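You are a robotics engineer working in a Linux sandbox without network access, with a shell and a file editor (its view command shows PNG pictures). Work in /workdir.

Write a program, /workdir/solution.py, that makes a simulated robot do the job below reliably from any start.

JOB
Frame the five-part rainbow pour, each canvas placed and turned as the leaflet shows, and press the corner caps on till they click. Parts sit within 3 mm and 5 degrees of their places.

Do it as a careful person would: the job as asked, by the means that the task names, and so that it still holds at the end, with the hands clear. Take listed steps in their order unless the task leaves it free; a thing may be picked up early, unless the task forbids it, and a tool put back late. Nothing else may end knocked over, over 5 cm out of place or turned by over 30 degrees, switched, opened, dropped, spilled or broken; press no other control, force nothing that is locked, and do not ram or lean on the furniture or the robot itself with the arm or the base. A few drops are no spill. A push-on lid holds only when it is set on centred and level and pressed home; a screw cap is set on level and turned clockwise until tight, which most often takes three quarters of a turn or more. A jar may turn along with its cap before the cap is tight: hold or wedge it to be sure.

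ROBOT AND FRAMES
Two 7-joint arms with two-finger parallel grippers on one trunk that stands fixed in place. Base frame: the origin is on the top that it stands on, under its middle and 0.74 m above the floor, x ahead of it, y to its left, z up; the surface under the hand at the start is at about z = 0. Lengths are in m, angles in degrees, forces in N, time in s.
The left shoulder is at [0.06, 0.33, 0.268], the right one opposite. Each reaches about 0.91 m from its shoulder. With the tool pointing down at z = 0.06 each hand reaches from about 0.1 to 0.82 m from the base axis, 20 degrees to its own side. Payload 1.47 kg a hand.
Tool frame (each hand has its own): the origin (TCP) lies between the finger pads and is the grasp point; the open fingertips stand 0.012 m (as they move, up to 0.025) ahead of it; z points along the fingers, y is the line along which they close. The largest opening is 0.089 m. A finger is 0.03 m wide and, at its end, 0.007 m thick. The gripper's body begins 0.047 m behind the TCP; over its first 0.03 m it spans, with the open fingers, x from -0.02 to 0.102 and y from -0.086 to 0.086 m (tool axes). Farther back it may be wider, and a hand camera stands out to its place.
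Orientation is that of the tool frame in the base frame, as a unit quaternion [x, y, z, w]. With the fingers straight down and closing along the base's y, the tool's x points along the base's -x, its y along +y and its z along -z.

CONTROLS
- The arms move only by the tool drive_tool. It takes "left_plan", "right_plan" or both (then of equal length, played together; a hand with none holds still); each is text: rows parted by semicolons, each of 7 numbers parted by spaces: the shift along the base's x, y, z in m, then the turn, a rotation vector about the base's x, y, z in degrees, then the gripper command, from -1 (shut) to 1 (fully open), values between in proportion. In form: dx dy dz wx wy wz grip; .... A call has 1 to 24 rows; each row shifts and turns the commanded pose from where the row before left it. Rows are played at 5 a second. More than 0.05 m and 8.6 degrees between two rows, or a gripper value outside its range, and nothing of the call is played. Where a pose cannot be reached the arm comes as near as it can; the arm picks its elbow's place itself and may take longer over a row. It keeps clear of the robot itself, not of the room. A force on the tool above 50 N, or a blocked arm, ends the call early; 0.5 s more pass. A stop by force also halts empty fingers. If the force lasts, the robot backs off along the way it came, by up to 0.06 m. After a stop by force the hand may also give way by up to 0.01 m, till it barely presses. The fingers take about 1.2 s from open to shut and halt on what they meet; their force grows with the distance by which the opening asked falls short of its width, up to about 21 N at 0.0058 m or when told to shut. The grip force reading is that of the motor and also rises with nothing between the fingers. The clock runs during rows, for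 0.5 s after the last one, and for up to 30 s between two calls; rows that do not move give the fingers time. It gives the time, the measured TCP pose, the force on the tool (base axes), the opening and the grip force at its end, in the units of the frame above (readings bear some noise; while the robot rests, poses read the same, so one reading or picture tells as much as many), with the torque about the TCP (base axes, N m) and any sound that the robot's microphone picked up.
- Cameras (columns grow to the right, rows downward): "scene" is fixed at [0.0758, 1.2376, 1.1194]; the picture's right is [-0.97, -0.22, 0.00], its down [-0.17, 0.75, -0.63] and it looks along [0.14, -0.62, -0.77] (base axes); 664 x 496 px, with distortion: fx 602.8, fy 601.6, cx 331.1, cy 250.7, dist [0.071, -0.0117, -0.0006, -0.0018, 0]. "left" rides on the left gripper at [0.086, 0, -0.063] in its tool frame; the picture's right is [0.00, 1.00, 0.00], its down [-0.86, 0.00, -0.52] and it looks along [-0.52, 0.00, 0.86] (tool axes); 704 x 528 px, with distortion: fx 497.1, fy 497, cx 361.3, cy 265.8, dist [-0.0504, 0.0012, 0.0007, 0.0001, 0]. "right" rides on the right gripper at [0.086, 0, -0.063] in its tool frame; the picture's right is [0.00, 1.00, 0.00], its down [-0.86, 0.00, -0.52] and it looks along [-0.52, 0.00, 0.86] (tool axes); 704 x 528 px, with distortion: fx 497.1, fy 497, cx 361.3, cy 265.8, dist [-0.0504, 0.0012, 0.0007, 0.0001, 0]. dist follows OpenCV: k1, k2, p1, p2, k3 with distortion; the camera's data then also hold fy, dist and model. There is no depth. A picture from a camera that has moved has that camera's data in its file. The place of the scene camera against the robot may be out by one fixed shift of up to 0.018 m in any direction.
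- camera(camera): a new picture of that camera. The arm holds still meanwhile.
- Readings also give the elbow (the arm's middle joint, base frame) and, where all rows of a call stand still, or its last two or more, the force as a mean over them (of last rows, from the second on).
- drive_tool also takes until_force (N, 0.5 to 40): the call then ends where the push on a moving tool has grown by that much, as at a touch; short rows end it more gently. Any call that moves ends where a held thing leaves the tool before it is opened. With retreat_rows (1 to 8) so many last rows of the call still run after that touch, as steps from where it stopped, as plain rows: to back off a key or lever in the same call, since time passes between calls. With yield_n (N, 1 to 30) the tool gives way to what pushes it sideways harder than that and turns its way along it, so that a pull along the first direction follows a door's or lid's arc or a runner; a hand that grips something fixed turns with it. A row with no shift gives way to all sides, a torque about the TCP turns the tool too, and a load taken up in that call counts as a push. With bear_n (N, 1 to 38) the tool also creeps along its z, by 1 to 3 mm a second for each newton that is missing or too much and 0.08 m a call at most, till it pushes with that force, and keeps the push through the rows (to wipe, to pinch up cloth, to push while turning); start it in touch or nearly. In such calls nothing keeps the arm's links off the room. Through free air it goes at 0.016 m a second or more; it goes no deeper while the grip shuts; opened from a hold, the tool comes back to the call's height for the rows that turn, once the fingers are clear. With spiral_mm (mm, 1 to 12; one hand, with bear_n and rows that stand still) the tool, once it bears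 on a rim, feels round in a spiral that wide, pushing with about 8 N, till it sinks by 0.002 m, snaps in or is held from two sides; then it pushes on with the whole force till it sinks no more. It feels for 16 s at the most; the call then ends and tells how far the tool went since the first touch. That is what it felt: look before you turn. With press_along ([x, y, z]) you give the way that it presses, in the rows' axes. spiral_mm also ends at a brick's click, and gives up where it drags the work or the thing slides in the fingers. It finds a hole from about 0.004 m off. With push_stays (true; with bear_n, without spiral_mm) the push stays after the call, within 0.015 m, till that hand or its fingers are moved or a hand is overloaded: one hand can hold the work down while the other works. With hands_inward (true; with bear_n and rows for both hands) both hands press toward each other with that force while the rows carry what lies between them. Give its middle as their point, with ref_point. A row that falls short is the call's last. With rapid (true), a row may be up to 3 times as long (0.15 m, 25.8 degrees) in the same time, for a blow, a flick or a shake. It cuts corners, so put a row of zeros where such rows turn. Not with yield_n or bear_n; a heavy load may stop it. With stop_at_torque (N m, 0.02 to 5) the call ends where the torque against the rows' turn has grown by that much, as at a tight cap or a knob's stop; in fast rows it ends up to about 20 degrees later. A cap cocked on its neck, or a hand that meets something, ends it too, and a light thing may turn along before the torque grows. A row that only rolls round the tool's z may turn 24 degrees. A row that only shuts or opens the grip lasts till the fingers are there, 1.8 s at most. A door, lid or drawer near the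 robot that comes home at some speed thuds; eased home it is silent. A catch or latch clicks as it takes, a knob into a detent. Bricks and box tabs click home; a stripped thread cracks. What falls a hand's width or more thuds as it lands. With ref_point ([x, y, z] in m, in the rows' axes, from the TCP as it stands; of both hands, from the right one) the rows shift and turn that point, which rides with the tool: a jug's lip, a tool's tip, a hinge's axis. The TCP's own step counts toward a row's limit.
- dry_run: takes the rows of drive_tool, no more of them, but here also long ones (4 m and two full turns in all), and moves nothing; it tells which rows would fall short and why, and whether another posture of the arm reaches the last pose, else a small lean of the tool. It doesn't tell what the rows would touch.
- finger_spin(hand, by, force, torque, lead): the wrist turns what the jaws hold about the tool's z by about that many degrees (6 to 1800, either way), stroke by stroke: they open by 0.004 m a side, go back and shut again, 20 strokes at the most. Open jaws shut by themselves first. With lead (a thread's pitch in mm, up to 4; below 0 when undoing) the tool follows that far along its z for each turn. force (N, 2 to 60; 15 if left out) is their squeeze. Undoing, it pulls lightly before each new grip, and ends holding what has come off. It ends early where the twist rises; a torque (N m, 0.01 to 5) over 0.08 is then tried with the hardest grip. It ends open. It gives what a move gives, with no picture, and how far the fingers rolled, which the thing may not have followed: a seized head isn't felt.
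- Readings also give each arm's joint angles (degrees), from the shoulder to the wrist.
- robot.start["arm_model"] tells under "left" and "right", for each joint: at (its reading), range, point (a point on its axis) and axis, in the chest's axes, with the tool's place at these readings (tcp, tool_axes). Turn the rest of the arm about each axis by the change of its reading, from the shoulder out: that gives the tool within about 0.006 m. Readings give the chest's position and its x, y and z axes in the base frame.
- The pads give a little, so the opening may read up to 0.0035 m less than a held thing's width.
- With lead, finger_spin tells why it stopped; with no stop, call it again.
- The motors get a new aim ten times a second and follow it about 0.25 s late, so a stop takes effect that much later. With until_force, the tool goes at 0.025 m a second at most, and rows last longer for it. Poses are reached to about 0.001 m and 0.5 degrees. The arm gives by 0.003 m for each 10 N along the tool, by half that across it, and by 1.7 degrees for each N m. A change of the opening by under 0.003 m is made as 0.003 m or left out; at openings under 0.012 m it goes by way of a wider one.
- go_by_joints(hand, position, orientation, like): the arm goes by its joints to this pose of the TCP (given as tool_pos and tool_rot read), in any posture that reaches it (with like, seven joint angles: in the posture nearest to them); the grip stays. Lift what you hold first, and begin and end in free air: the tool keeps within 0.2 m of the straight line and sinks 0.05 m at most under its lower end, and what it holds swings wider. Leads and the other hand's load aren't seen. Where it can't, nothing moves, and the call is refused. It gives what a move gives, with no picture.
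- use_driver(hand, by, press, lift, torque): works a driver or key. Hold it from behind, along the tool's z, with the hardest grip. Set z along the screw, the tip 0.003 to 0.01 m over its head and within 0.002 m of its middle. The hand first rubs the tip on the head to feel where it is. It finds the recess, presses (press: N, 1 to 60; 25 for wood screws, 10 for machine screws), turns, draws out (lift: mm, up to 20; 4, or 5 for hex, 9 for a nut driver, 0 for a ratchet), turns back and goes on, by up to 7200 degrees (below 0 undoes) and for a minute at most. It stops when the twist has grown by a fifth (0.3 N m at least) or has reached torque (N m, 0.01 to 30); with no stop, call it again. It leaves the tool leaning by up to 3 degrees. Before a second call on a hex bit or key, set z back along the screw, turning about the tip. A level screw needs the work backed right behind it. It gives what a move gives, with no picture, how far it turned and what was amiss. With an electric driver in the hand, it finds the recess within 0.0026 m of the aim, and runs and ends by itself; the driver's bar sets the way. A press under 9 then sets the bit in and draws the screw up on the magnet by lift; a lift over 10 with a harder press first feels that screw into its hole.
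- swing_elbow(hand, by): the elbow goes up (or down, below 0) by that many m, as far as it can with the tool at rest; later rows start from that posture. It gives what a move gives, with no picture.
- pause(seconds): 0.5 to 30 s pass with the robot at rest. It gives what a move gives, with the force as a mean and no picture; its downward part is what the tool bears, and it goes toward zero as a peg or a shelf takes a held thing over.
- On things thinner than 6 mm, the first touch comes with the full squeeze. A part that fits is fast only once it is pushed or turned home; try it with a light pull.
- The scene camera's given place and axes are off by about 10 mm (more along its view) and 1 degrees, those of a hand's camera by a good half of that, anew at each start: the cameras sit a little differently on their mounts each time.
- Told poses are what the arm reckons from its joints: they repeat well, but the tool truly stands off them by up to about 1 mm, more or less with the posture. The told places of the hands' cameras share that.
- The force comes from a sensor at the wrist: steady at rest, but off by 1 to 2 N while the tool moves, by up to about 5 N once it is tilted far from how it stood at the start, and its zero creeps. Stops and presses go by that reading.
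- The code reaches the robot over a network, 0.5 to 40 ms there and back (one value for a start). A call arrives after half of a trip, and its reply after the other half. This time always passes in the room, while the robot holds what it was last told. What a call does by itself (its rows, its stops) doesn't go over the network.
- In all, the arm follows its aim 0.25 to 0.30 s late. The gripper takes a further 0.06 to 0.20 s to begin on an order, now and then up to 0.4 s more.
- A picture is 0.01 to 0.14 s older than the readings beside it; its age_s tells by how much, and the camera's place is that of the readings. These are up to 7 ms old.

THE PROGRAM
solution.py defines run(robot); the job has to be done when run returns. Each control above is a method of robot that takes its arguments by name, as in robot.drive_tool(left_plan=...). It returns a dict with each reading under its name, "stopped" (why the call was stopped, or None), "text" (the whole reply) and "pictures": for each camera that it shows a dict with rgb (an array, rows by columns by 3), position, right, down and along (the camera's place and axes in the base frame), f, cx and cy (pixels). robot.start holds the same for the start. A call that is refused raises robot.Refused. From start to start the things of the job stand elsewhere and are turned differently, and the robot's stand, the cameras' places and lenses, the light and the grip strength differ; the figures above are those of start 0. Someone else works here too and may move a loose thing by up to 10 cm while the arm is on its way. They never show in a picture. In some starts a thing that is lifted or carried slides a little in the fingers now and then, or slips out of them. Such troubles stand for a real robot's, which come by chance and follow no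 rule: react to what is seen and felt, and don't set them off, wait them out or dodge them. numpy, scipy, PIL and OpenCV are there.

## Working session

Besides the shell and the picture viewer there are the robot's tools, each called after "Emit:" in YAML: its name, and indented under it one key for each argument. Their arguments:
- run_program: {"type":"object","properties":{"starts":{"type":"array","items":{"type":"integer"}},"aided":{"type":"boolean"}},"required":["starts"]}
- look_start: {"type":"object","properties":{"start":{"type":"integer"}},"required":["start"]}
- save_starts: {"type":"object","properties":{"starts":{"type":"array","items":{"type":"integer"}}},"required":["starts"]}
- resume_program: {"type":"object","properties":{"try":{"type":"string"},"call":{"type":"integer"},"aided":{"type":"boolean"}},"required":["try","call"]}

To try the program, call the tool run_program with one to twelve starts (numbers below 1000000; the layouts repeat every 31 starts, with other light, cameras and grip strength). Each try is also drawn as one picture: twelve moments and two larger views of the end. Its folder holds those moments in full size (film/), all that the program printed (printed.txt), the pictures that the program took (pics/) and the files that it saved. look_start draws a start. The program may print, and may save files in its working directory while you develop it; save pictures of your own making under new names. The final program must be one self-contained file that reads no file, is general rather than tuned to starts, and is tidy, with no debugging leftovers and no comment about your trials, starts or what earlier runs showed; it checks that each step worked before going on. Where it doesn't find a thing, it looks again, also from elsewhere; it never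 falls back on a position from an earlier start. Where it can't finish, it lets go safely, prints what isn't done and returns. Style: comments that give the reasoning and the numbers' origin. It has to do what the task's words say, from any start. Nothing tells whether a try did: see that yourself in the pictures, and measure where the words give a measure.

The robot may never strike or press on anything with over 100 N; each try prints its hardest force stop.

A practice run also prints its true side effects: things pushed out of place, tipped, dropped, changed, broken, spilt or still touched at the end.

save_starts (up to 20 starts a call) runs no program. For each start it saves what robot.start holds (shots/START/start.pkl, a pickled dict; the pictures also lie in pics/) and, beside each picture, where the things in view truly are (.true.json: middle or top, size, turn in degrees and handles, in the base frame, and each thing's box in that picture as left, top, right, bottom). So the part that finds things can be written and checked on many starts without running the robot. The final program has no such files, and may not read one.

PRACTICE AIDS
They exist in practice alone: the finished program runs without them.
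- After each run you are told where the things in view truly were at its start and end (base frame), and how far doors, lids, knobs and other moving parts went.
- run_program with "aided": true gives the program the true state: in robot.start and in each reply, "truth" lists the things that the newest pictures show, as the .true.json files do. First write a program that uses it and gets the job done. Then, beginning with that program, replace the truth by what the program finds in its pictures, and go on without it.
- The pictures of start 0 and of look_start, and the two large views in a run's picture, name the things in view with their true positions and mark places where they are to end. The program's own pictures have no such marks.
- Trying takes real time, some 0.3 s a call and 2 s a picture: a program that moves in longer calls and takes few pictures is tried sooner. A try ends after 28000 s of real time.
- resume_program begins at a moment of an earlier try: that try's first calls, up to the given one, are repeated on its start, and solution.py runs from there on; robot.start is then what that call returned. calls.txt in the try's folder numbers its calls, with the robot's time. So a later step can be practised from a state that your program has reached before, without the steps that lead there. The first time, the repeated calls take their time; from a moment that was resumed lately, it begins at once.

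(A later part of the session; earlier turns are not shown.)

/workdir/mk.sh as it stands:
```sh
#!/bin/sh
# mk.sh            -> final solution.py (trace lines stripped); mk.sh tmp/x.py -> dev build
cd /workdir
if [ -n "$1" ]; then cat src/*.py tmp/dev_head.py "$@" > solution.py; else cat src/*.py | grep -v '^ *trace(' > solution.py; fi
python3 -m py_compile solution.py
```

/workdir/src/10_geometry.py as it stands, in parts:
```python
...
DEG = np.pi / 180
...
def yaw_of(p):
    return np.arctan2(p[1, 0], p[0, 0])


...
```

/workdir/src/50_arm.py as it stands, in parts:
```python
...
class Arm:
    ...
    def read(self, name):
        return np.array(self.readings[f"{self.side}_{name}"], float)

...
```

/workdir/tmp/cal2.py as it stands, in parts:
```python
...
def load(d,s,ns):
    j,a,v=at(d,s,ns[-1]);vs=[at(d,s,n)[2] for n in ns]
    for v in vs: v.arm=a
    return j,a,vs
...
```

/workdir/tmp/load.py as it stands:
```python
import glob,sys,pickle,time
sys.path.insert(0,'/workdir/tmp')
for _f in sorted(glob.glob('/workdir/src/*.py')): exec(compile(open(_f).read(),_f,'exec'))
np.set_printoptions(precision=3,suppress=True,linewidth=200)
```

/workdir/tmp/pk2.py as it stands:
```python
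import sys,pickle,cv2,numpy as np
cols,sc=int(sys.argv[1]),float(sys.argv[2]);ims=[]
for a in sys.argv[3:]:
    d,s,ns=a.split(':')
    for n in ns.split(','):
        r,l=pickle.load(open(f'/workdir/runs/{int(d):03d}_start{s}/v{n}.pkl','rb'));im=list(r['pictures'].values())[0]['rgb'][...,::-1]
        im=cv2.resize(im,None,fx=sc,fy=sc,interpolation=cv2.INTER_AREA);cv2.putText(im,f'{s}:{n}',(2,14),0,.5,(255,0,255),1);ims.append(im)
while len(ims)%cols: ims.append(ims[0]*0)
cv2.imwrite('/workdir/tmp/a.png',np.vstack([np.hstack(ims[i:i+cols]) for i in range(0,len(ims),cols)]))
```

```bash
cd /workdir && grep -E '^(99|100|101|120|121|122|355|356|357|377|378|379|408|409|410|411|412|413) ' runs/058_start74/moves.txt | cut -c1-150; grep -B6 'did not close on the .* canvas' runs/0[45]*/log.txt | grep -v '058_' | grep 'advance\|did not' | cut -c1-120
```

```text
99 607.7 drive l [0.3057, -0.1717, 0.0696] w 0.0568 g 0.1 F [-0.1, -0.5, 0.2]  
100 609.3 drive l [0.3053, -0.1719, 0.0453] w 0.0568 g 0.1 F [-0.1, -0.6, 0.2]  
101 610.5 drive l [0.3063, -0.1727, 0.0457] w 0.0477 g 1.3 F [1.2, -2.5, 1.5]  
120 641.7 drive r [0.306, -0.1723, 0.0695] w 0.0568 g 0.2 F [0.0, 1.0, -0.1]  
121 643.5 drive r [0.3064, -0.1722, 0.045] w 0.0568 g 0.0 F [0.0, 0.8, 0.6]  
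122 644.5 drive r [0.3064, -0.1727, 0.0455] w 0.0477 g 2.2 F [0.1, -1.0, 1.9]  
355 1132.2 drive l [0.2859, -0.0368, 0.0703] w 0.0568 g 0.1 F [0.1, -1.0, 0.3]  
356 1133.8 drive l [0.2858, -0.0362, 0.0455] w 0.0568 g 0.2 F [0.0, -0.9, 0.4]  
357 1134.8 drive l [0.2858, -0.037, 0.0457] w 0.0477 g 1.8 F [-0.3, -2.6, 1.3]  
377 1168.8 drive r [0.2864, -0.0373, 0.0703] w 0.0568 g 0.1 F [-0.3, 1.1, 0.1]  
378 1170.6 drive r [0.2866, -0.0368, 0.0456] w 0.0568 g 0.1 F [-0.2, 0.7, 0.5]  
379 1171.8 drive r [0.2861, -0.037, 0.0458] w 0.0477 g 1.9 F [-1.6, 1.2, 1.1]  
408 1225.0 drive l [0.2851, -0.1044, 0.0452] w 0.0568 g 0.1 F [0.0, -0.7, 0.5]  
409 1226.0 drive l [0.286, -0.105, 0.0456] w 0.0477 g 1.9 F [-0.1, -0.8, 1.2]  
410 1228.0 drive l [0.2853, -0.1051, 0.0661] w 0.048 g 1.5 F [-0.1, -0.9, 0.1]  
411 1229.1 drive l [0.2852, -0.1049, 0.0657] w 0.0352 g 0.0 F [-0.1, -1.0, 0.4]  stopped in row 1 (left hand): the held thing left the tool; the comma
412 1229.9 drive l [0.2852, -0.1049, 0.0657] w 0.0352 g 0.1 F [-0.2, -0.9, 0.4]  
413 1230.9 drive l [0.2851, -0.1043, 0.0997] w 0.0352 g 0.0 F [0.1, -0.9, 0.3]  
runs/046_start42/log.txt-   v83 advance call 306 t 428.50
runs/046_start42/log.txt-   v87 advance call 314 t 439.10
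runs/046_start42/log.txt:Setback: the fingers did not close on the red canvas
runs/046_start42/log.txt-   v88 advance call 320 t 447.30
runs/046_start42/log.txt-   v92 advance call 331 t 462.50
runs/046_start42/log.txt:Setback: the fingers did not close on the red canvas
runs/046_start42/log.txt-   v93 advance call 337 t 470.80
runs/046_start42/log.txt-   v97 advance call 348 t 486.00
runs/046_start42/log.txt:Setback: the fingers did not close on the red canvas
runs/046_start42/log.txt-   v98 advance call 354 t 494.40
runs/046_start42/log.txt-   v102 advance call 365 t 509.80
runs/046_start42/log.txt:Setback: the fingers did not close on the red canvas
runs/046_start42/log.txt-   v103 advance call 371 t 518.40
runs/046_start42/log.txt-   v107 advance call 382 t 535.30
runs/046_start42/log.txt:Setback: the fingers did not close on the red canvas
runs/046_start42/log.txt-   v108 advance call 388 t 546.80
runs/046_start42/log.txt-   v112 advance call 399 t 561.10
runs/046_start42/log.txt:Setback: the fingers did not close on the red canvas
runs/046_start42/log.txt-   v113 advance call 405 t 569.80
runs/046_start42/log.txt-   v117 advance call 416 t 585.10
runs/046_start42/log.txt:Setback: the fingers did not close on the red canvas
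runs/046_start42/log.txt-   v118 advance call 422 t 594.00
runs/046_start42/log.txt-   v122 advance call 433 t 610.80
runs/046_start42/log.txt:Setback: the fingers did not close on the red canvas
runs/046_start59/log.txt-   v64 advance call 201 t 275.00
runs/046_start59/log.txt:Setback: the fingers did not close on the green canvas
runs/054_start69/log.txt-   v-1 advance call 0 t 0.00
runs/054_start69/log.txt:Setback: the fingers did not close on the yellow canvas
```

```bash
cd /workdir && ./mk.sh tmp/e_job.py
```

```text
(no output)
```

Emit:
run_program:
  starts: [77,78,79,80,81,82,83,84,85,86,87,88]
  aided: true

```text
start 77: the program ran to its end; ended at 795 s after 565 calls; force stops 0; side effects: none; picture: runs/059_start77/film.png
truly, at the start (base frame, m): frame backboard middle [0.216, 0.21, 0.02], turned -94.0 degrees; red mini canvas middle [0.358, -0.213, 0.008], turned 121.0 degrees; yellow mini canvas middle [0.207, 0.517, 0.008], turned 124.0 degrees; green mini canvas middle [0.377, -0.116, 0.008], turned -100.0 degrees; blue mini canvas middle [0.212, 0.646, 0.008], turned 37.0 degrees; purple mini canvas middle [0.374, 0.666, 0.008], turned -47.0 degrees; long frame rail middle [0.405, 0.175, 0.01], turned -81.0 degrees; short frame rail middle [0.432, 0.465, 0.01], turned 14.0 degrees; long frame rail middle [0.505, 0.216, 0.01], turned -89.0 degrees; short frame rail middle [0.188, -0.054, 0.01], turned 6.0 degrees; corner cap middle [0.473, -0.213, 0.008], turned -154.0 degrees; corner cap middle [0.376, -0.056, 0.008], turned 98.0 degrees; corner cap middle [0.452, -0.049, 0.008], turned -70.0 degrees; corner cap middle [0.103, -0.15, 0.008], turned 76.0 degrees; frame leaflet middle [0.669, 0.319, 0.133], turned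 -96.0 degrees; masking tape middle [0.72, -0.36, 0.013], turned -70.0 degrees
truly, at the end (base frame, m): frame backboard middle [0.268, 0.21, 0.02], turned -94.0 degrees; red mini canvas middle [0.277, 0.345, 0.019], turned -94.0 degrees; yellow mini canvas middle [0.273, 0.278, 0.019], turned -94.0 degrees; green mini canvas middle [0.269, 0.21, 0.019], turned -94.0 degrees; blue mini canvas middle [0.264, 0.142, 0.019], turned -94.0 degrees; purple mini canvas middle [0.258, 0.075, 0.019], turned -94.0 degrees; long frame rail middle [0.344, 0.205, 0.021], turned -94.0 degrees; short frame rail middle [0.255, 0.024, 0.021], turned -4.0 degrees; long frame rail middle [0.193, 0.215, 0.021], turned -94.0 degrees; short frame rail middle [0.281, 0.395, 0.021], turned -4.0 degrees; corner cap middle [0.331, 0.019, 0.039], turned -93.0 degrees; corner cap middle [0.356, 0.391, 0.039], turned -79.0 degrees; corner cap middle [0.181, 0.029, 0.039], turned -174.0 degrees; corner cap middle [0.206, 0.401, 0.039], turned 110.0 degrees
Setback: the long rail is no longer where it was
Setback: left arm: stopped (left hand): the held thing left the tool; the commanded pose is now the measured o
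Setback: the fingers did not close on the short rail
The frame is finished. cpu 64

start 78: the program ran to its end; ended at 643 s after 466 calls; force stops 0; side effects: none; picture: runs/059_start78/film.png
truly, at the start (base frame, m): frame backboard middle [0.244, 0.205, 0.02], turned -98.0 degrees; red mini canvas middle [0.485, -0.205, 0.008], turned 67.0 degrees; yellow mini canvas middle [0.11, 0.503, 0.008], turned -138.0 degrees; green mini canvas middle [0.393, -0.074, 0.008], turned -2.0 degrees; blue mini canvas middle [0.246, 0.588, 0.008], turned -70.0 degrees; purple mini canvas middle [0.425, 0.535, 0.008], turned 64.0 degrees; long frame rail middle [0.385, 0.25, 0.01], turned -90.0 degrees; short frame rail middle [0.112, 0.714, 0.01], turned -159.0 degrees; long frame rail middle [0.463, 0.185, 0.01], turned -87.0 degrees; short frame rail middle [0.235, -0.088, 0.01], turned 29.0 degrees; corner cap middle [0.509, 0.13, 0.008], turned 107.0 degrees; corner cap middle [0.515, -0.093, 0.008], turned 34.0 degrees; corner cap middle [0.236, -0.271, 0.008], turned -55.0 degrees; frame leaflet middle [0.645, 0.384, 0.133], turned -86.0 degrees
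truly, at the end (base frame, m): frame backboard middle [0.246, 0.208, 0.02], turned -98.0 degrees; red mini canvas middle [0.266, 0.342, 0.019], turned -99.0 degrees; yellow mini canvas middle [0.256, 0.275, 0.019], turned -98.0 degrees; green mini canvas middle [0.247, 0.208, 0.019], turned -98.0 degrees; blue mini canvas middle [0.237, 0.141, 0.019], turned -98.0 degrees; purple mini canvas middle [0.227, 0.073, 0.019], turned -99.0 degrees; long frame rail middle [0.321, 0.197, 0.021], turned 82.0 degrees; short frame rail middle [0.274, 0.392, 0.021], turned 172.0 degrees; long frame rail middle [0.172, 0.219, 0.021], turned -98.0 degrees; short frame rail middle [0.219, 0.024, 0.021], turned -8.0 degrees; corner cap middle [0.294, 0.013, 0.039], turned 92.0 degrees; corner cap middle [0.348, 0.381, 0.039], turned -46.0 degrees; corner cap middle [0.145, 0.035, 0.039], turned -88.0 degrees; corner cap middle [0.199, 0.403, 0.039], turned -95.0 degrees
The frame is finished. cpu 51

start 79: the program ran to its end; ended at 645 s after 480 calls; force stops 0; side effects: none; picture: runs/059_start79/film.png
truly, at the start (base frame, m): frame backboard middle [0.377, -0.213, 0.02], turned -44.0 degrees; red mini canvas middle [0.621, -0.459, 0.008], turned 172.0 degrees; yellow mini canvas middle [0.011, -0.163, 0.008], turned -24.0 degrees; green mini canvas middle [0.429, -0.651, 0.008], turned 15.0 degrees; blue mini canvas middle [0.19, -0.029, 0.008], turned 123.0 degrees; long frame rail middle [0.493, -0.104, 0.01], turned -46.0 degrees; short frame rail middle [0.28, 0.189, 0.01], turned -74.0 degrees; long frame rail middle [0.512, -0.048, 0.01], turned -46.0 degrees; short frame rail middle [0.32, -0.456, 0.01], turned -18.0 degrees; corner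 cap middle [0.71, -0.358, 0.008], turned -13.0 degrees; corner cap middle [0.611, -0.281, 0.008], turned -62.0 degrees; corner cap middle [0.771, -0.315, 0.008], turned -52.0 degrees; corner cap middle [0.754, -0.258, 0.008], turned 20.0 degrees; frame leaflet middle [0.623, 0.029, 0.133], turned -46.0 degrees
truly, at the end (base frame, m): frame backboard middle [0.378, -0.214, 0.02], turned -44.0 degrees; red mini canvas middle [0.281, -0.119, 0.019], turned -45.0 degrees; yellow mini canvas middle [0.329, -0.166, 0.019], turned -44.0 degrees; green mini canvas middle [0.378, -0.213, 0.019], turned -44.0 degrees; blue mini canvas middle [0.427, -0.261, 0.019], turned -44.0 degrees; purple mini canvas middle [0.474, -0.308, 0.019], turned -44.0 degrees; long frame rail middle [0.431, -0.159, 0.021], turned 136.0 degrees; short frame rail middle [0.245, -0.083, 0.021], turned -134.0 degrees; long frame rail middle [0.325, -0.268, 0.021], turned -44.0 degrees; short frame rail middle [0.511, -0.344, 0.021], turned 45.0 degrees; corner cap middle [0.563, -0.29, 0.039], turned 31.0 degrees; corner cap middle [0.458, -0.397, 0.039], turned 140.0 degrees; corner cap middle [0.193, -0.137, 0.039], turned -87.0 degrees; corner cap middle [0.298, -0.03, 0.039], turned 12.0 degrees
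The frame is finished. cpu 44

start 80: the program ran to its end; ended at 643 s after 470 calls; force stops 0; side effects: none; picture: runs/059_start80/film.png
truly, at the start (base frame, m): frame backboard middle [0.248, 0.194, 0.02], turned -95.0 degrees; red mini canvas middle [0.379, -0.171, 0.008], turned 64.0 degrees; green mini canvas middle [0.505, -0.151, 0.008], turned 48.0 degrees; blue mini canvas middle [0.41, 0.684, 0.008], turned 44.0 degrees; long frame rail middle [0.387, 0.203, 0.01], turned -90.0 degrees; short frame rail middle [0.331, 0.46, 0.01], turned -8.0 degrees; long frame rail middle [0.487, 0.193, 0.01], turned -90.0 degrees; short frame rail middle [0.206, -0.078, 0.01], turned -6.0 degrees; corner cap middle [0.13, -0.14, 0.008], turned 83.0 degrees; corner cap middle [0.052, -0.189, 0.008], turned -152.0 degrees; corner cap middle [0.196, -0.25, 0.008], turned -152.0 degrees; corner cap middle [0.453, 0.068, 0.008], turned -87.0 degrees; frame leaflet middle [0.64, 0.265, 0.133], turned -99.0 degrees; masking tape middle [0.72, -0.36, 0.013], turned -70.0 degrees
truly, at the end (base frame, m): frame backboard middle [0.265, 0.211, 0.02], turned -95.0 degrees; red mini canvas middle [0.277, 0.346, 0.019], turned -95.0 degrees; yellow mini canvas middle [0.271, 0.279, 0.019], turned -95.0 degrees; green mini canvas middle [0.266, 0.211, 0.019], turned -95.0 degrees; blue mini canvas middle [0.259, 0.143, 0.019], turned -95.0 degrees; purple mini canvas middle [0.253, 0.075, 0.019], turned -95.0 degrees; long frame rail middle [0.34, 0.204, 0.021], turned -95.0 degrees; short frame rail middle [0.248, 0.025, 0.021], turned -5.0 degrees; long frame rail middle [0.19, 0.218, 0.021], turned -95.0 degrees; short frame rail middle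 [0.281, 0.396, 0.021], turned -5.0 degrees; corner cap middle [0.323, 0.019, 0.039], turned 76.0 degrees; corner cap middle [0.207, 0.403, 0.039], turned -154.0 degrees; corner cap middle [0.174, 0.033, 0.039], turned 124.0 degrees; corner cap middle [0.357, 0.389, 0.039], turned 140.0 degrees
The frame is finished. cpu 47

start 81: the program ran to its end; ended at 154 s after 100 calls; force stops 0; side effects: none; picture: runs/059_start81/film.png
truly, at the start (base frame, m): frame backboard middle [0.308, 0.111, 0.02], turned -90.0 degrees; red mini canvas middle [0.477, -0.223, 0.008], turned 176.0 degrees; yellow mini canvas middle [0.094, 0.495, 0.008], turned -24.0 degrees; green mini canvas middle [0.317, -0.222, 0.008], turned 9.0 degrees; blue mini canvas middle [0.211, 0.553, 0.008], turned -120.0 degrees; purple mini canvas middle [0.354, 0.399, 0.008], turned -28.0 degrees; long frame rail middle [0.424, 0.049, 0.01], turned -91.0 degrees; short frame rail middle [0.131, 0.031, 0.01], turned 100.0 degrees; long frame rail middle [0.527, 0.175, 0.01], turned -96.0 degrees; short frame rail middle [0.111, -0.167, 0.01], turned 51.0 degrees; corner cap middle [0.293, -0.402, 0.008], turned 97.0 degrees; corner cap middle [0.508, -0.104, 0.008], turned -154.0 degrees; corner cap middle [0.553, -0.202, 0.008], turned -58.0 degrees; corner cap middle [0.553, -0.081, 0.008], turned 93.0 degrees; frame leaflet middle [0.698, 0.031, 0.133], turned -87.0 degrees
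truly, at the end (base frame, m): frame backboard middle [0.308, 0.111, 0.02], turned -90.0 degrees; red mini canvas middle [0.477, -0.223, 0.008], turned 176.0 degrees; yellow mini canvas middle [0.094, 0.495, 0.008], turned -24.0 degrees; green mini canvas middle [0.317, -0.222, 0.008], turned 9.0 degrees; blue mini canvas middle [0.308, 0.037, 0.024], turned -89.0 degrees; purple mini canvas middle [0.309, -0.025, 0.019], turned -90.0 degrees; long frame rail middle [0.424, 0.049, 0.01], turned -91.0 degrees; short frame rail middle [0.131, 0.031, 0.01], turned 100.0 degrees; long frame rail middle [0.527, 0.175, 0.01], turned -96.0 degrees; short frame rail middle [0.111, -0.167, 0.01], turned 51.0 degrees; corner cap middle [0.293, -0.402, 0.008], turned 97.0 degrees; corner cap middle [0.508, -0.104, 0.008], turned -154.0 degrees; corner cap middle [0.553, -0.202, 0.008], turned -58.0 degrees; corner cap middle [0.553, -0.081, 0.008], turned 93.0 degrees
Setback: no arm gets the blue canvas off its block
Setback: no arm gets the blue canvas off its block
Setback: no arm gets the blue canvas off its block
Setback: no arm gets the blue canvas off its block
Setback: no arm gets the blue canvas off its block
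Not done: red canvas (not set in), yellow canvas (not set in), green canvas (not set in), blue canvas (not set cpu 24

start 82: the program ran to its end; ended at 945 s after 655 calls; force stops 0; side effects: none; picture: runs/059_start82/film.png
truly, at the start (base frame, m): frame backboard middle [0.216, 0.277, 0.02], turned -91.0 degrees; red mini canvas middle [0.189, -0.05, 0.008], turned 104.0 degrees; yellow mini canvas middle [0.151, 0.74, 0.008], turned -123.0 degrees; green mini canvas middle [0.038, -0.122, 0.008], turned 115.0 degrees; blue mini canvas middle [0.242, 0.613, 0.008], turned -57.0 degrees; purple mini canvas middle [0.394, 0.521, 0.008], turned -19.0 degrees; long frame rail middle [0.359, 0.247, 0.01], turned -86.0 degrees; short frame rail middle [0.204, 0.52, 0.01], turned 7.0 degrees; long frame rail middle [0.418, 0.245, 0.01], turned -93.0 degrees; short frame rail middle [0.15, -0.244, 0.01], turned -4.0 degrees; corner cap middle [0.311, -0.001, 0.008], turned 154.0 degrees; corner cap middle [0.406, -0.004, 0.008], turned 150.0 degrees; corner cap middle [0.336, -0.117, 0.008], turned -44.0 degrees; corner cap middle [0.289, -0.048, 0.008], turned 40.0 degrees; frame leaflet middle [0.604, 0.196, 0.133], turned -78.0 degrees
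truly, at the end (base frame, m): frame backboard middle [0.27, 0.231, 0.02], turned -91.0 degrees; red mini canvas middle [0.272, 0.367, 0.019], turned -91.0 degrees; yellow mini canvas middle [0.271, 0.299, 0.019], turned -91.0 degrees; green mini canvas middle [0.27, 0.231, 0.019], turned -91.0 degrees; blue mini canvas middle [0.269, 0.163, 0.019], turned -91.0 degrees; purple mini canvas middle [0.268, 0.095, 0.019], turned -91.0 degrees; long frame rail middle [0.346, 0.23, 0.021], turned -91.0 degrees; short frame rail middle [0.267, 0.045, 0.021], turned 179.0 degrees; long frame rail middle [0.195, 0.232, 0.021], turned -91.0 degrees; short frame rail middle [0.274, 0.417, 0.021], turned -1.0 degrees; corner cap middle [0.348, 0.416, 0.039], turned 81.0 degrees; corner cap middle [0.193, 0.046, 0.04], turned -109.0 degrees; corner cap middle [0.198, 0.418, 0.039], turned 56.0 degrees; corner cap middle [0.342, 0.044, 0.039], turned 57.0 degrees
Setback: right arm: stopped in row 5 (right hand): the held thing left the tool; the commanded pose is now the
Setback: left arm: stopped (left hand): the held thing left the tool; the commanded pose is now the measured o
Setback: the fingers did not close on the cap
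Setback: left arm: stopped in row 5 (left hand): the held thing left the tool; the commanded pose is now the m
The frame is finished. cpu 110

start 83: the program ran to its end; ended at 793 s after 604 calls; force stops 0; side effects: none; picture: runs/059_start83/film.png
truly, at the start (base frame, m): frame backboard middle [0.321, 0.164, 0.02], turned -90.0 degrees; red mini canvas middle [0.569, -0.147, 0.008], turned -132.0 degrees; yellow mini canvas middle [0.309, 0.638, 0.008], turned -161.0 degrees; green mini canvas middle [0.44, -0.178, 0.008], turned 47.0 degrees; blue mini canvas middle [0.514, 0.575, 0.008], turned 4.0 degrees; purple mini canvas middle [0.395, 0.486, 0.008], turned 75.0 degrees; long frame rail middle [0.452, 0.166, 0.01], turned -91.0 degrees; short frame rail middle [0.237, 0.481, 0.01], turned -165.0 degrees; long frame rail middle [0.503, 0.172, 0.01], turned -87.0 degrees; short frame rail middle [0.557, 0.129, 0.01], turned 90.0 degrees; corner cap middle [0.263, -0.238, 0.008], turned -43.0 degrees; corner cap middle [0.498, -0.067, 0.008], turned 134.0 degrees; corner cap middle [0.304, -0.1, 0.008], turned -129.0 degrees; corner cap middle [0.165, 0.007, 0.008], turned -54.0 degrees; frame leaflet middle [0.698, 0.18, 0.133], turned -85.0 degrees
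truly, at the end (base frame, m): frame backboard middle [0.321, 0.164, 0.02], turned -89.0 degrees; red mini canvas middle [0.32, 0.3, 0.019], turned -89.0 degrees; yellow mini canvas middle [0.321, 0.232, 0.019], turned -89.0 degrees; green mini canvas middle [0.321, 0.164, 0.019], turned -89.0 degrees; blue mini canvas middle [0.322, 0.097, 0.019], turned -89.0 degrees; purple mini canvas middle [0.323, 0.029, 0.019], turned -89.0 degrees; long frame rail middle [0.246, 0.164, 0.021], turned -89.0 degrees; short frame rail middle [0.319, 0.35, 0.021], turned -179.0 degrees; long frame rail middle [0.396, 0.165, 0.021], turned -89.0 degrees; short frame rail middle [0.323, -0.021, 0.021], turned -179.0 degrees; corner cap middle [0.244, 0.35, 0.039], turned -55.0 degrees; corner cap middle [0.248, -0.022, 0.039], turned -58.0 degrees; corner cap middle [0.394, 0.351, 0.039], turned -81.0 degrees; corner cap middle [0.398, -0.021, 0.039], turned -50.0 degrees
Setback: left arm: it fell short of its aim
Setback: right arm: stopped (right hand): the held thing left the tool; the commanded pose is now the measured
Setback: the short rail does not go down into its place
Setback: the short rail does not go down into its place
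The frame is finished. cpu 46

start 84: the program ran to its end; ended at 632 s after 458 calls; force stops 0; side effects: none; picture: runs/059_start84/film.png
truly, at the start (base frame, m): frame backboard middle [0.317, 0.232, 0.02], turned -91.0 degrees; red mini canvas middle [0.596, -0.15, 0.008], turned -21.0 degrees; yellow mini canvas middle [0.289, 0.529, 0.008], turned -162.0 degrees; green mini canvas middle [0.077, -0.163, 0.008], turned 81.0 degrees; blue mini canvas middle [0.411, 0.646, 0.008], turned 7.0 degrees; purple mini canvas middle [0.391, 0.51, 0.008], turned -2.0 degrees; long frame rail middle [0.442, 0.229, 0.01], turned 93.0 degrees; short frame rail middle [0.151, 0.596, 0.01], turned 25.0 degrees; long frame rail middle [0.495, 0.169, 0.01], turned -90.0 degrees; short frame rail middle [0.138, 0.137, 0.01], turned -112.0 degrees; corner cap middle [0.495, -0.124, 0.008], turned 103.0 degrees; corner cap middle [0.389, -0.258, 0.008], turned 89.0 degrees; corner cap middle [0.09, -0.044, 0.008], turned -4.0 degrees; corner cap middle [0.421, -0.173, 0.008], turned 50.0 degrees; frame leaflet middle [0.624, 0.275, 0.133], turned -88.0 degrees
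truly, at the end (base frame, m): frame backboard middle [0.317, 0.233, 0.02], turned -91.0 degrees; red mini canvas middle [0.321, 0.369, 0.019], turned -91.0 degrees; yellow mini canvas middle [0.319, 0.301, 0.019], turned -91.0 degrees; green mini canvas middle [0.317, 0.233, 0.019], turned -91.0 degrees; blue mini canvas middle [0.316, 0.165, 0.019], turned -91.0 degrees; purple mini canvas middle [0.314, 0.097, 0.019], turned -91.0 degrees; long frame rail middle [0.393, 0.231, 0.021], turned -91.0 degrees; short frame rail middle [0.312, 0.047, 0.021], turned -1.0 degrees; long frame rail middle [0.241, 0.234, 0.021], turned 89.0 degrees; short frame rail middle [0.322, 0.419, 0.021], turned -1.0 degrees; corner cap middle [0.396, 0.417, 0.039], turned -135.0 degrees; corner cap middle [0.388, 0.045, 0.039], turned 37.0 degrees; corner cap middle [0.246, 0.42, 0.039], turned 68.0 degrees; corner cap middle [0.238, 0.049, 0.039], turned -75.0 degrees
The frame is finished. cpu 47

start 85: the program ran to its end; ended at 668 s after 474 calls; force stops 0; side effects: none; picture: runs/059_start85/film.png
truly, at the start (base frame, m): frame backboard middle [0.28, 0.169, 0.02], turned -94.0 degrees; red mini canvas middle [0.238, -0.338, 0.008], turned 16.0 degrees; yellow mini canvas middle [0.512, 0.635, 0.008], turned -14.0 degrees; green mini canvas middle [0.48, -0.079, 0.008], turned -98.0 degrees; blue mini canvas middle [0.356, 0.593, 0.008], turned 141.0 degrees; purple mini canvas middle [0.506, 0.482, 0.008], turned -151.0 degrees; long frame rail middle [0.428, 0.194, 0.01], turned -90.0 degrees; short frame rail middle [0.552, 0.268, 0.01], turned 84.0 degrees; long frame rail middle [0.473, 0.185, 0.01], turned -92.0 degrees; short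 frame rail middle [0.27, -0.1, 0.01], turned -21.0 degrees; corner cap middle [0.299, -0.222, 0.008], turned -152.0 degrees; corner cap middle [0.462, -0.324, 0.008], turned -148.0 degrees; corner cap middle [0.125, -0.174, 0.008], turned -163.0 degrees; corner cap middle [0.401, -0.137, 0.008], turned 62.0 degrees; frame leaflet middle [0.702, 0.237, 0.133], turned -93.0 degrees; masking tape middle [0.72, -0.36, 0.013], turned -70.0 degrees
truly, at the end (base frame, m): frame backboard middle [0.281, 0.169, 0.02], turned -94.0 degrees; red mini canvas middle [0.289, 0.304, 0.019], turned -94.0 degrees; yellow mini canvas middle [0.286, 0.236, 0.019], turned -94.0 degrees; green mini canvas middle [0.281, 0.169, 0.019], turned -94.0 degrees; blue mini canvas middle [0.276, 0.101, 0.019], turned -94.0 degrees; purple mini canvas middle [0.272, 0.033, 0.019], turned -94.0 degrees; long frame rail middle [0.205, 0.174, 0.021], turned 86.0 degrees; short frame rail middle [0.292, 0.354, 0.021], turned 176.0 degrees; long frame rail middle [0.355, 0.164, 0.021], turned 86.0 degrees; short frame rail middle [0.268, -0.017, 0.021], turned 176.0 degrees; corner cap middle [0.368, 0.349, 0.039], turned -27.0 degrees; corner cap middle [0.343, -0.022, 0.039], turned 137.0 degrees; corner cap middle [0.194, -0.012, 0.039], turned 106.0 degrees; corner cap middle [0.218, 0.359, 0.039], turned -159.0 degrees
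Setback: the fingers did not close on the purple canvas
Setback: left arm: stopped (left hand): the held thing left the tool; the commanded pose is now the measured o
The frame is finished. cpu 60

start 86: the program ran to its end; ended at 719 s after 512 calls; force stops 0; side effects: none; picture: runs/059_start86/film.png
truly, at the start (base frame, m): frame backboard middle [0.18, 0.17, 0.02], turned -4.0 degrees; red mini canvas middle [0.288, -0.094, 0.008], turned -89.0 degrees; yellow mini canvas middle [0.182, 0.376, 0.008], turned -48.0 degrees; green mini canvas middle [0.304, -0.277, 0.008], turned -100.0 degrees; blue mini canvas middle [0.393, 0.494, 0.008], turned -86.0 degrees; purple mini canvas middle [0.4, 0.353, 0.008], turned 120.0 degrees; long frame rail middle [0.425, 0.082, 0.01], turned -89.0 degrees; short frame rail middle [0.179, 0.553, 0.01], turned -54.0 degrees; long frame rail middle [0.518, 0.199, 0.01], turned -90.0 degrees; short frame rail middle [0.478, -0.207, 0.01], turned -15.0 degrees; corner cap middle [0.475, -0.365, 0.008], turned -140.0 degrees; corner cap middle [0.481, -0.124, 0.008], turned 68.0 degrees; corner cap middle [0.416, -0.326, 0.008], turned -6.0 degrees; frame leaflet middle [0.697, 0.117, 0.133], turned -88.0 degrees
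truly, at the end (base frame, m): frame backboard middle [0.321, 0.092, 0.02], turned -4.0 degrees; red mini canvas middle [0.185, 0.103, 0.019], turned -4.0 degrees; yellow mini canvas middle [0.253, 0.097, 0.019], turned -4.0 degrees; green mini canvas middle [0.322, 0.091, 0.019], turned -4.0 degrees; blue mini canvas middle [0.388, 0.087, 0.019], turned -4.0 degrees; purple mini canvas middle [0.456, 0.082, 0.019], turned -4.0 degrees; long frame rail middle [0.326, 0.167, 0.021], turned -4.0 degrees; short frame rail middle [0.135, 0.107, 0.021], turned 86.0 degrees; long frame rail middle [0.315, 0.017, 0.021], turned -4.0 degrees; short frame rail middle [0.506, 0.077, 0.021], turned -94.0 degrees; corner cap middle [0.512, 0.153, 0.039], turned -48.0 degrees; corner cap middle [0.13, 0.032, 0.039], turned -76.0 degrees; corner cap middle [0.501, 0.003, 0.039], turned 15.0 degrees; corner cap middle [0.142, 0.181, 0.039], turned -5.0 degrees
Setback: the fingers met something on their way down to the green canvas
The frame is finished. cpu 67

start 87: the program ran to its end; ended at 742 s after 529 calls; force stops 0; side effects: none; picture: runs/059_start87/film.png
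truly, at the start (base frame, m): frame backboard middle [0.255, 0.2, 0.02], turned -90.0 degrees; red mini canvas middle [0.151, -0.067, 0.008], turned -152.0 degrees; yellow mini canvas middle [0.289, 0.534, 0.008], turned -91.0 degrees; green mini canvas middle [0.279, -0.188, 0.008], turned -62.0 degrees; blue mini canvas middle [0.064, 0.571, 0.008], turned 163.0 degrees; purple mini canvas middle [0.509, 0.517, 0.008], turned 162.0 degrees; long frame rail middle [0.388, 0.231, 0.01], turned -87.0 degrees; short frame rail middle [0.123, 0.456, 0.01], turned 21.0 degrees; long frame rail middle [0.437, 0.211, 0.01], turned -91.0 degrees; short frame rail middle [0.071, 0.134, 0.01], turned 136.0 degrees; corner cap middle [0.198, -0.287, 0.008], turned 23.0 degrees; corner cap middle [0.397, -0.235, 0.008], turned 38.0 degrees; corner cap middle [0.486, -0.024, 0.008], turned -147.0 degrees; corner cap middle [0.482, 0.156, 0.008], turned 152.0 degrees; frame leaflet middle [0.646, 0.125, 0.133], turned -92.0 degrees
truly, at the end (base frame, m): frame backboard middle [0.284, 0.213, 0.02], turned -90.0 degrees; red mini canvas middle [0.283, 0.348, 0.019], turned -89.0 degrees; yellow mini canvas middle [0.283, 0.281, 0.019], turned -90.0 degrees; green mini canvas middle [0.285, 0.213, 0.019], turned -90.0 degrees; blue mini canvas middle [0.285, 0.144, 0.019], turned -90.0 degrees; purple mini canvas middle [0.285, 0.076, 0.019], turned -90.0 degrees; long frame rail middle [0.359, 0.213, 0.021], turned 90.0 degrees; short frame rail middle [0.282, 0.399, 0.021], turned 0.0 degrees; long frame rail middle [0.208, 0.212, 0.021], turned -90.0 degrees; short frame rail middle [0.285, 0.026, 0.021], turned -180.0 degrees; corner cap middle [0.208, 0.398, 0.039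], turned -18.0 degrees; corner cap middle [0.36, 0.027, 0.039], turned -115.0 degrees; corner cap middle [0.21, 0.026, 0.039], turned 126.0 degrees; corner cap middle [0.358, 0.399, 0.039], turned -108.0 degrees
Setback: the cap is not seen to sit in its place
The frame is finished. cpu 68

start 88: the program ran to its end; ended at 454 s after 245 calls; force stops 0; side effects: none; picture: runs/059_start88/film.png
truly, at the start (base frame, m): frame backboard middle [0.27, 0.257, 0.02], turned -90.0 degrees; red mini canvas middle [0.199, -0.218, 0.008], turned -55.0 degrees; yellow mini canvas middle [0.402, 0.597, 0.008], turned 97.0 degrees; green mini canvas middle [0.473, 0.007, 0.008], turned 64.0 degrees; blue mini canvas middle [0.368, 0.758, 0.008], turned -155.0 degrees; purple mini canvas middle [0.203, 0.605, 0.008], turned 178.0 degrees; long frame rail middle [0.398, 0.279, 0.01], turned -95.0 degrees; short frame rail middle [0.162, 0.511, 0.01], turned -7.0 degrees; long frame rail middle [0.466, 0.302, 0.01], turned 90.0 degrees; short frame rail middle [0.076, -0.143, 0.01], turned 80.0 degrees; corner cap middle [0.124, 0.18, 0.008], turned -29.0 degrees; corner cap middle [0.23, -0.105, 0.008], turned 128.0 degrees; corner cap middle [0.524, -0.122, 0.008], turned 142.0 degrees; corner cap middle [0.482, -0.084, 0.008], turned 7.0 degrees; frame leaflet middle [0.628, 0.382, 0.133], turned -81.0 degrees
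truly, at the end (base frame, m): frame backboard middle [0.27, 0.257, 0.02], turned -90.0 degrees; red mini canvas middle [0.199, -0.218, 0.008], turned -55.0 degrees; yellow mini canvas middle [0.402, 0.597, 0.008], turned 97.0 degrees; green mini canvas middle [0.473, 0.007, 0.008], turned 64.0 degrees; blue mini canvas middle [0.368, 0.758, 0.008], turned -155.0 degrees; purple mini canvas middle [0.203, 0.605, 0.008], turned 178.0 degrees; long frame rail middle [0.398, 0.279, 0.01], turned -95.0 degrees; short frame rail middle [0.162, 0.511, 0.01], turned -7.0 degrees; long frame rail middle [0.466, 0.302, 0.01], turned 90.0 degrees; short frame rail middle [0.076, -0.143, 0.01], turned 80.0 degrees; corner cap middle [0.124, 0.18, 0.008], turned -29.0 degrees; corner cap middle [0.23, -0.105, 0.008], turned 128.0 degrees; corner cap middle [0.482, -0.084, 0.008], turned 7.0 degrees
Setback: the left camera cannot see the board from enough sides
Setback: the left camera cannot see the board from enough sides
Setback: the left camera cannot see the board from enough sides
Setback: the left camera cannot see the board from enough sides
Setback: the left camera cannot see the board from enough sides
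Not done: red canvas (not set in), yellow canvas (not set in), green canvas (not set in), blue canvas (not set cpu 70
```

```bash
cd /workdir; grep -v 'alone\|peck\|above' runs/059_start81/log.txt | cut -c1-140 | sed -n 1,45p; echo ======; cut -c1-260 runs/059_start88/log.txt | head -14
```

```text
   v-1 advance call 0 t 0.00
   v20 == purple canvas left 0.05 0.00
   v22 hold 0.52 [ 1.1   0.    0.49  0.   -0.01  0.01]
   v22 slid 0.88 [ 0.24 -0.    3.06 -0.01  0.57  0.01]
   v22 board 0.94 [ 1.02  0.65  0.13 -0.58]
   v23 hold 0.98 [ 0.03  0.   -0.06 -0.   -0.03  0.  ]
   v23 board 0.94 [ 0.17 -0.08  0.14  0.05]
   v23 down [0.24 0.23 9.13]
   v24 board 0.95 [ 0.13  0.12 -0.21  0.03]
   v24 seat purple canvas 0.97 [ 0.42 -0.18  0.65  0.    0.   -0.08]
   v24 advance call 75 t 105.10
   v24 == blue canvas left 0.18 0.00
Setback: left arm: stopped (left hand): the held thing left the tool; the commanded pose is now the measured one
   v25 advance call 88 t 126.60
   v29 match blue canvas [307.29  40.83   2.81] 0.26 [1. 1. 1. 1. 1. 1.]
   v29 examined 0.84 0 [307.74  39.85  16.87] -89.33 11.93
   v29 advance call 97 t 137.50
Setback: no arm gets the blue canvas off its block
   v29 advance call 97 t 137.50
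Setback: no arm gets the blue canvas off its block
   v29 advance call 97 t 137.50
Setback: no arm gets the blue canvas off its block
   v29 advance call 97 t 137.50
Setback: no arm gets the blue canvas off its block
   v29 advance call 97 t 137.50
Setback: no arm gets the blue canvas off its block
   v29 advance call 97 t 137.50
Setback: no arm gets the blue canvas off its block
   v29 advance call 97 t 137.50
Setback: no arm gets the blue canvas off its block
   v29 advance call 97 t 137.50
Setback: no arm gets the blue canvas off its block
   v29 advance call 97 t 137.50
Setback: no arm gets the blue canvas off its block
   v29 advance call 97 t 137.50
Setback: no arm gets the blue canvas off its block
   v29 advance call 97 t 137.50
Setback: no arm gets the blue canvas off its block
   v29 advance call 97 t 137.50
Setback: no arm gets the blue canvas off its block
   v29 advance call 97 t 137.50
Setback: no arm gets the blue canvas off its block
   v29 advance call 97 t 137.50
Setback: no arm gets the blue canvas off its block
   v29 advance call 97 t 137.50
======
   v-1 advance call 0 t 0.00
Setback: the board or the leaflet is not to be found
   v32 advance call 95 t 179.40
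Setback: the left camera cannot see the board from enough sides
   v34 advance call 102 t 192.20
Setback: the left camera cannot see the board from enough sides
   v36 advance call 108 t 203.30
Setback: the left camera cannot see the board from enough sides
   v38 advance call 114 t 214.20
Setback: the left camera cannot see the board from enough sides
   v40 advance call 120 t 225.20
Setback: the left camera cannot see the board from enough sides
   v42 advance call 126 t 236.20
Setback: the left camera cannot see the board from enough sides
```

```bash
cd /workdir && cat tmp/off.py | cut -c1-220; cat > tmp/t12.py <<'E'
import sys;__name__='x';exec(open('/workdir/tmp/t4.py').read())
for v in range(0,35):
    r,l=pickle.load(open(f'/workdir/runs/059_start88/v{v}.pkl','rb'));s=l['state'];b=s['parts'][0][0];L=s['room']['leaflet']
    if v<6 or v>28: print(v,list(r['pictures']),None if b is None else b[:2,3],None if L is None else (L[:2,3],yaw_of(L)/DEG))
E
python3 tmp/t12.py; python3 tmp/pk2.py 7 0.36 59:88:0,1,2,3,4,5,6,7,8,9,10,11,12,13,14,15,16,17,18,19,20,21,22,23,24,25,26,27,28,29,30,31,32,33,34
```

```text
exec(open('/workdir/tmp/load.py').read())
from lay import layout
class FA:
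    def __init__(s,side): s.side=side;s.mount=MOUNT.copy();s.chain=Chain(side);s.calibrated=False
def mkview(pic,l,arm):
    h=arm.side;arm.pose=pose(l[h+'_tool_pos'],Rotation.from_quat(l[h+'_tool_rot']).as_matrix());arm.width=l[h+'_grip_width'];B=[]
    for s in('left','right'):
        c=Chain(s);b=list(zip(c.balls(np.array(l[s+'_joint angles'])*DEG*c.signs,l[s+'_grip_width']),RADII));B+=b[:-9] if s==h else b
    return View(pic,arm,B)
def loadview(f,arms):
    r,l=pickle.load(open(f,'rb'));h=list(r['pictures'])[0];return mkview(r['pictures'][h],l,arms[h])
PAL=np.zeros((256,3),'u1')
for i in range(256):
    cs=[c for b,c in((PLAIN,(200,200,200)),(DARK,(70,70,70)),(WOOD,(40,100,170)),(RED,(0,0,255)),(YELLOW,(0,255,255)),(GREEN,(0,200,0)),(BLUE,(255,0,0)),(PURPLE,(200,0,160))) if i&b]
    if cs: PAL[i]=np.mean(cs,0)
def draw(im,v,shape,T,col=(0,255,0)):
    u=outline_in(v,[(shape,np.eye(4))],inv(v.camera)@T,[])[1]
    for p in u: cv2.circle(im,tuple(np.rint(p).astype(int)),1,col,-1)
def sheet(ims,cols,sc,f='/workdir/tmp/a.png'):
    ims=[cv2.resize(i,None,fx=sc,fy=sc,interpolation=cv2.INTER_AREA) for i in ims]
    while len(ims)%cols: ims.append(ims[0]*0)
    cv2.imwrite(f,np.vstack([np.hstack(ims[i:i+cols]) for i in range(0,len(ims),cols)]))
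def tname(t): return t['name'].replace(' mini','').replace('frame ','').replace('corner ','').replace('backboard','board').replace('masking ','')
exec(open('/workdir/tmp/dev_head.py').read())
class NoRobot:
    class Refused(Exception): pass
def at(d,s,n):
    """job and view as they stood at picture n of run d"""
    r,l=pickle.load(open(f'/workdir/runs/{d:03d}_start{s}/v{n}.pkl','rb'));R=NoRobot();R.start=l;R.camera=lambda camera:r
    j=Job(R);restore(j,l['state']);a=[a for a in j.arms if a.side in r['pictures']][0];j.truth=r.get('truth');return j,a,a.look()
def zoom(v,things,c,half=80,sc=4):
    u=np.clip(np.rint(v.pixels(np.array([c]))[0]).astype(int),half,np.array(v.size)-half)-half
    im=cv2.resize(v.rgb[u[1]:u[1]+2*half,u[0]:u[0]+2*half,::-1],None,fx=sc,fy=sc,interpolation=cv2.INTER_CUBIC)
    for p in outline_in(v,things,inv(v.camera),[])[1]: cv2.circle(im,tuple(np.rint((p-u+.5)*sc-.5).astype(int)),1,(0,255,0),-1)
    return im
0 ['left'] None None
1 ['left'] None None
2 ['left'] [0.26 0.26] None
3 ['right'] [0.26 0.26] None
4 ['right'] [0.26 0.26] None
5 ['left'] [0.26 0.26] None
29 ['right'] [0.26 0.26] None
30 ['right'] [0.26 0.26] None
31 ['right'] [0.26 0.26] None
32 ['right'] [0.26 0.26] None
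33 ['left'] [0.26 0.26] None
34 ['left'] [0.26 0.26] None
```

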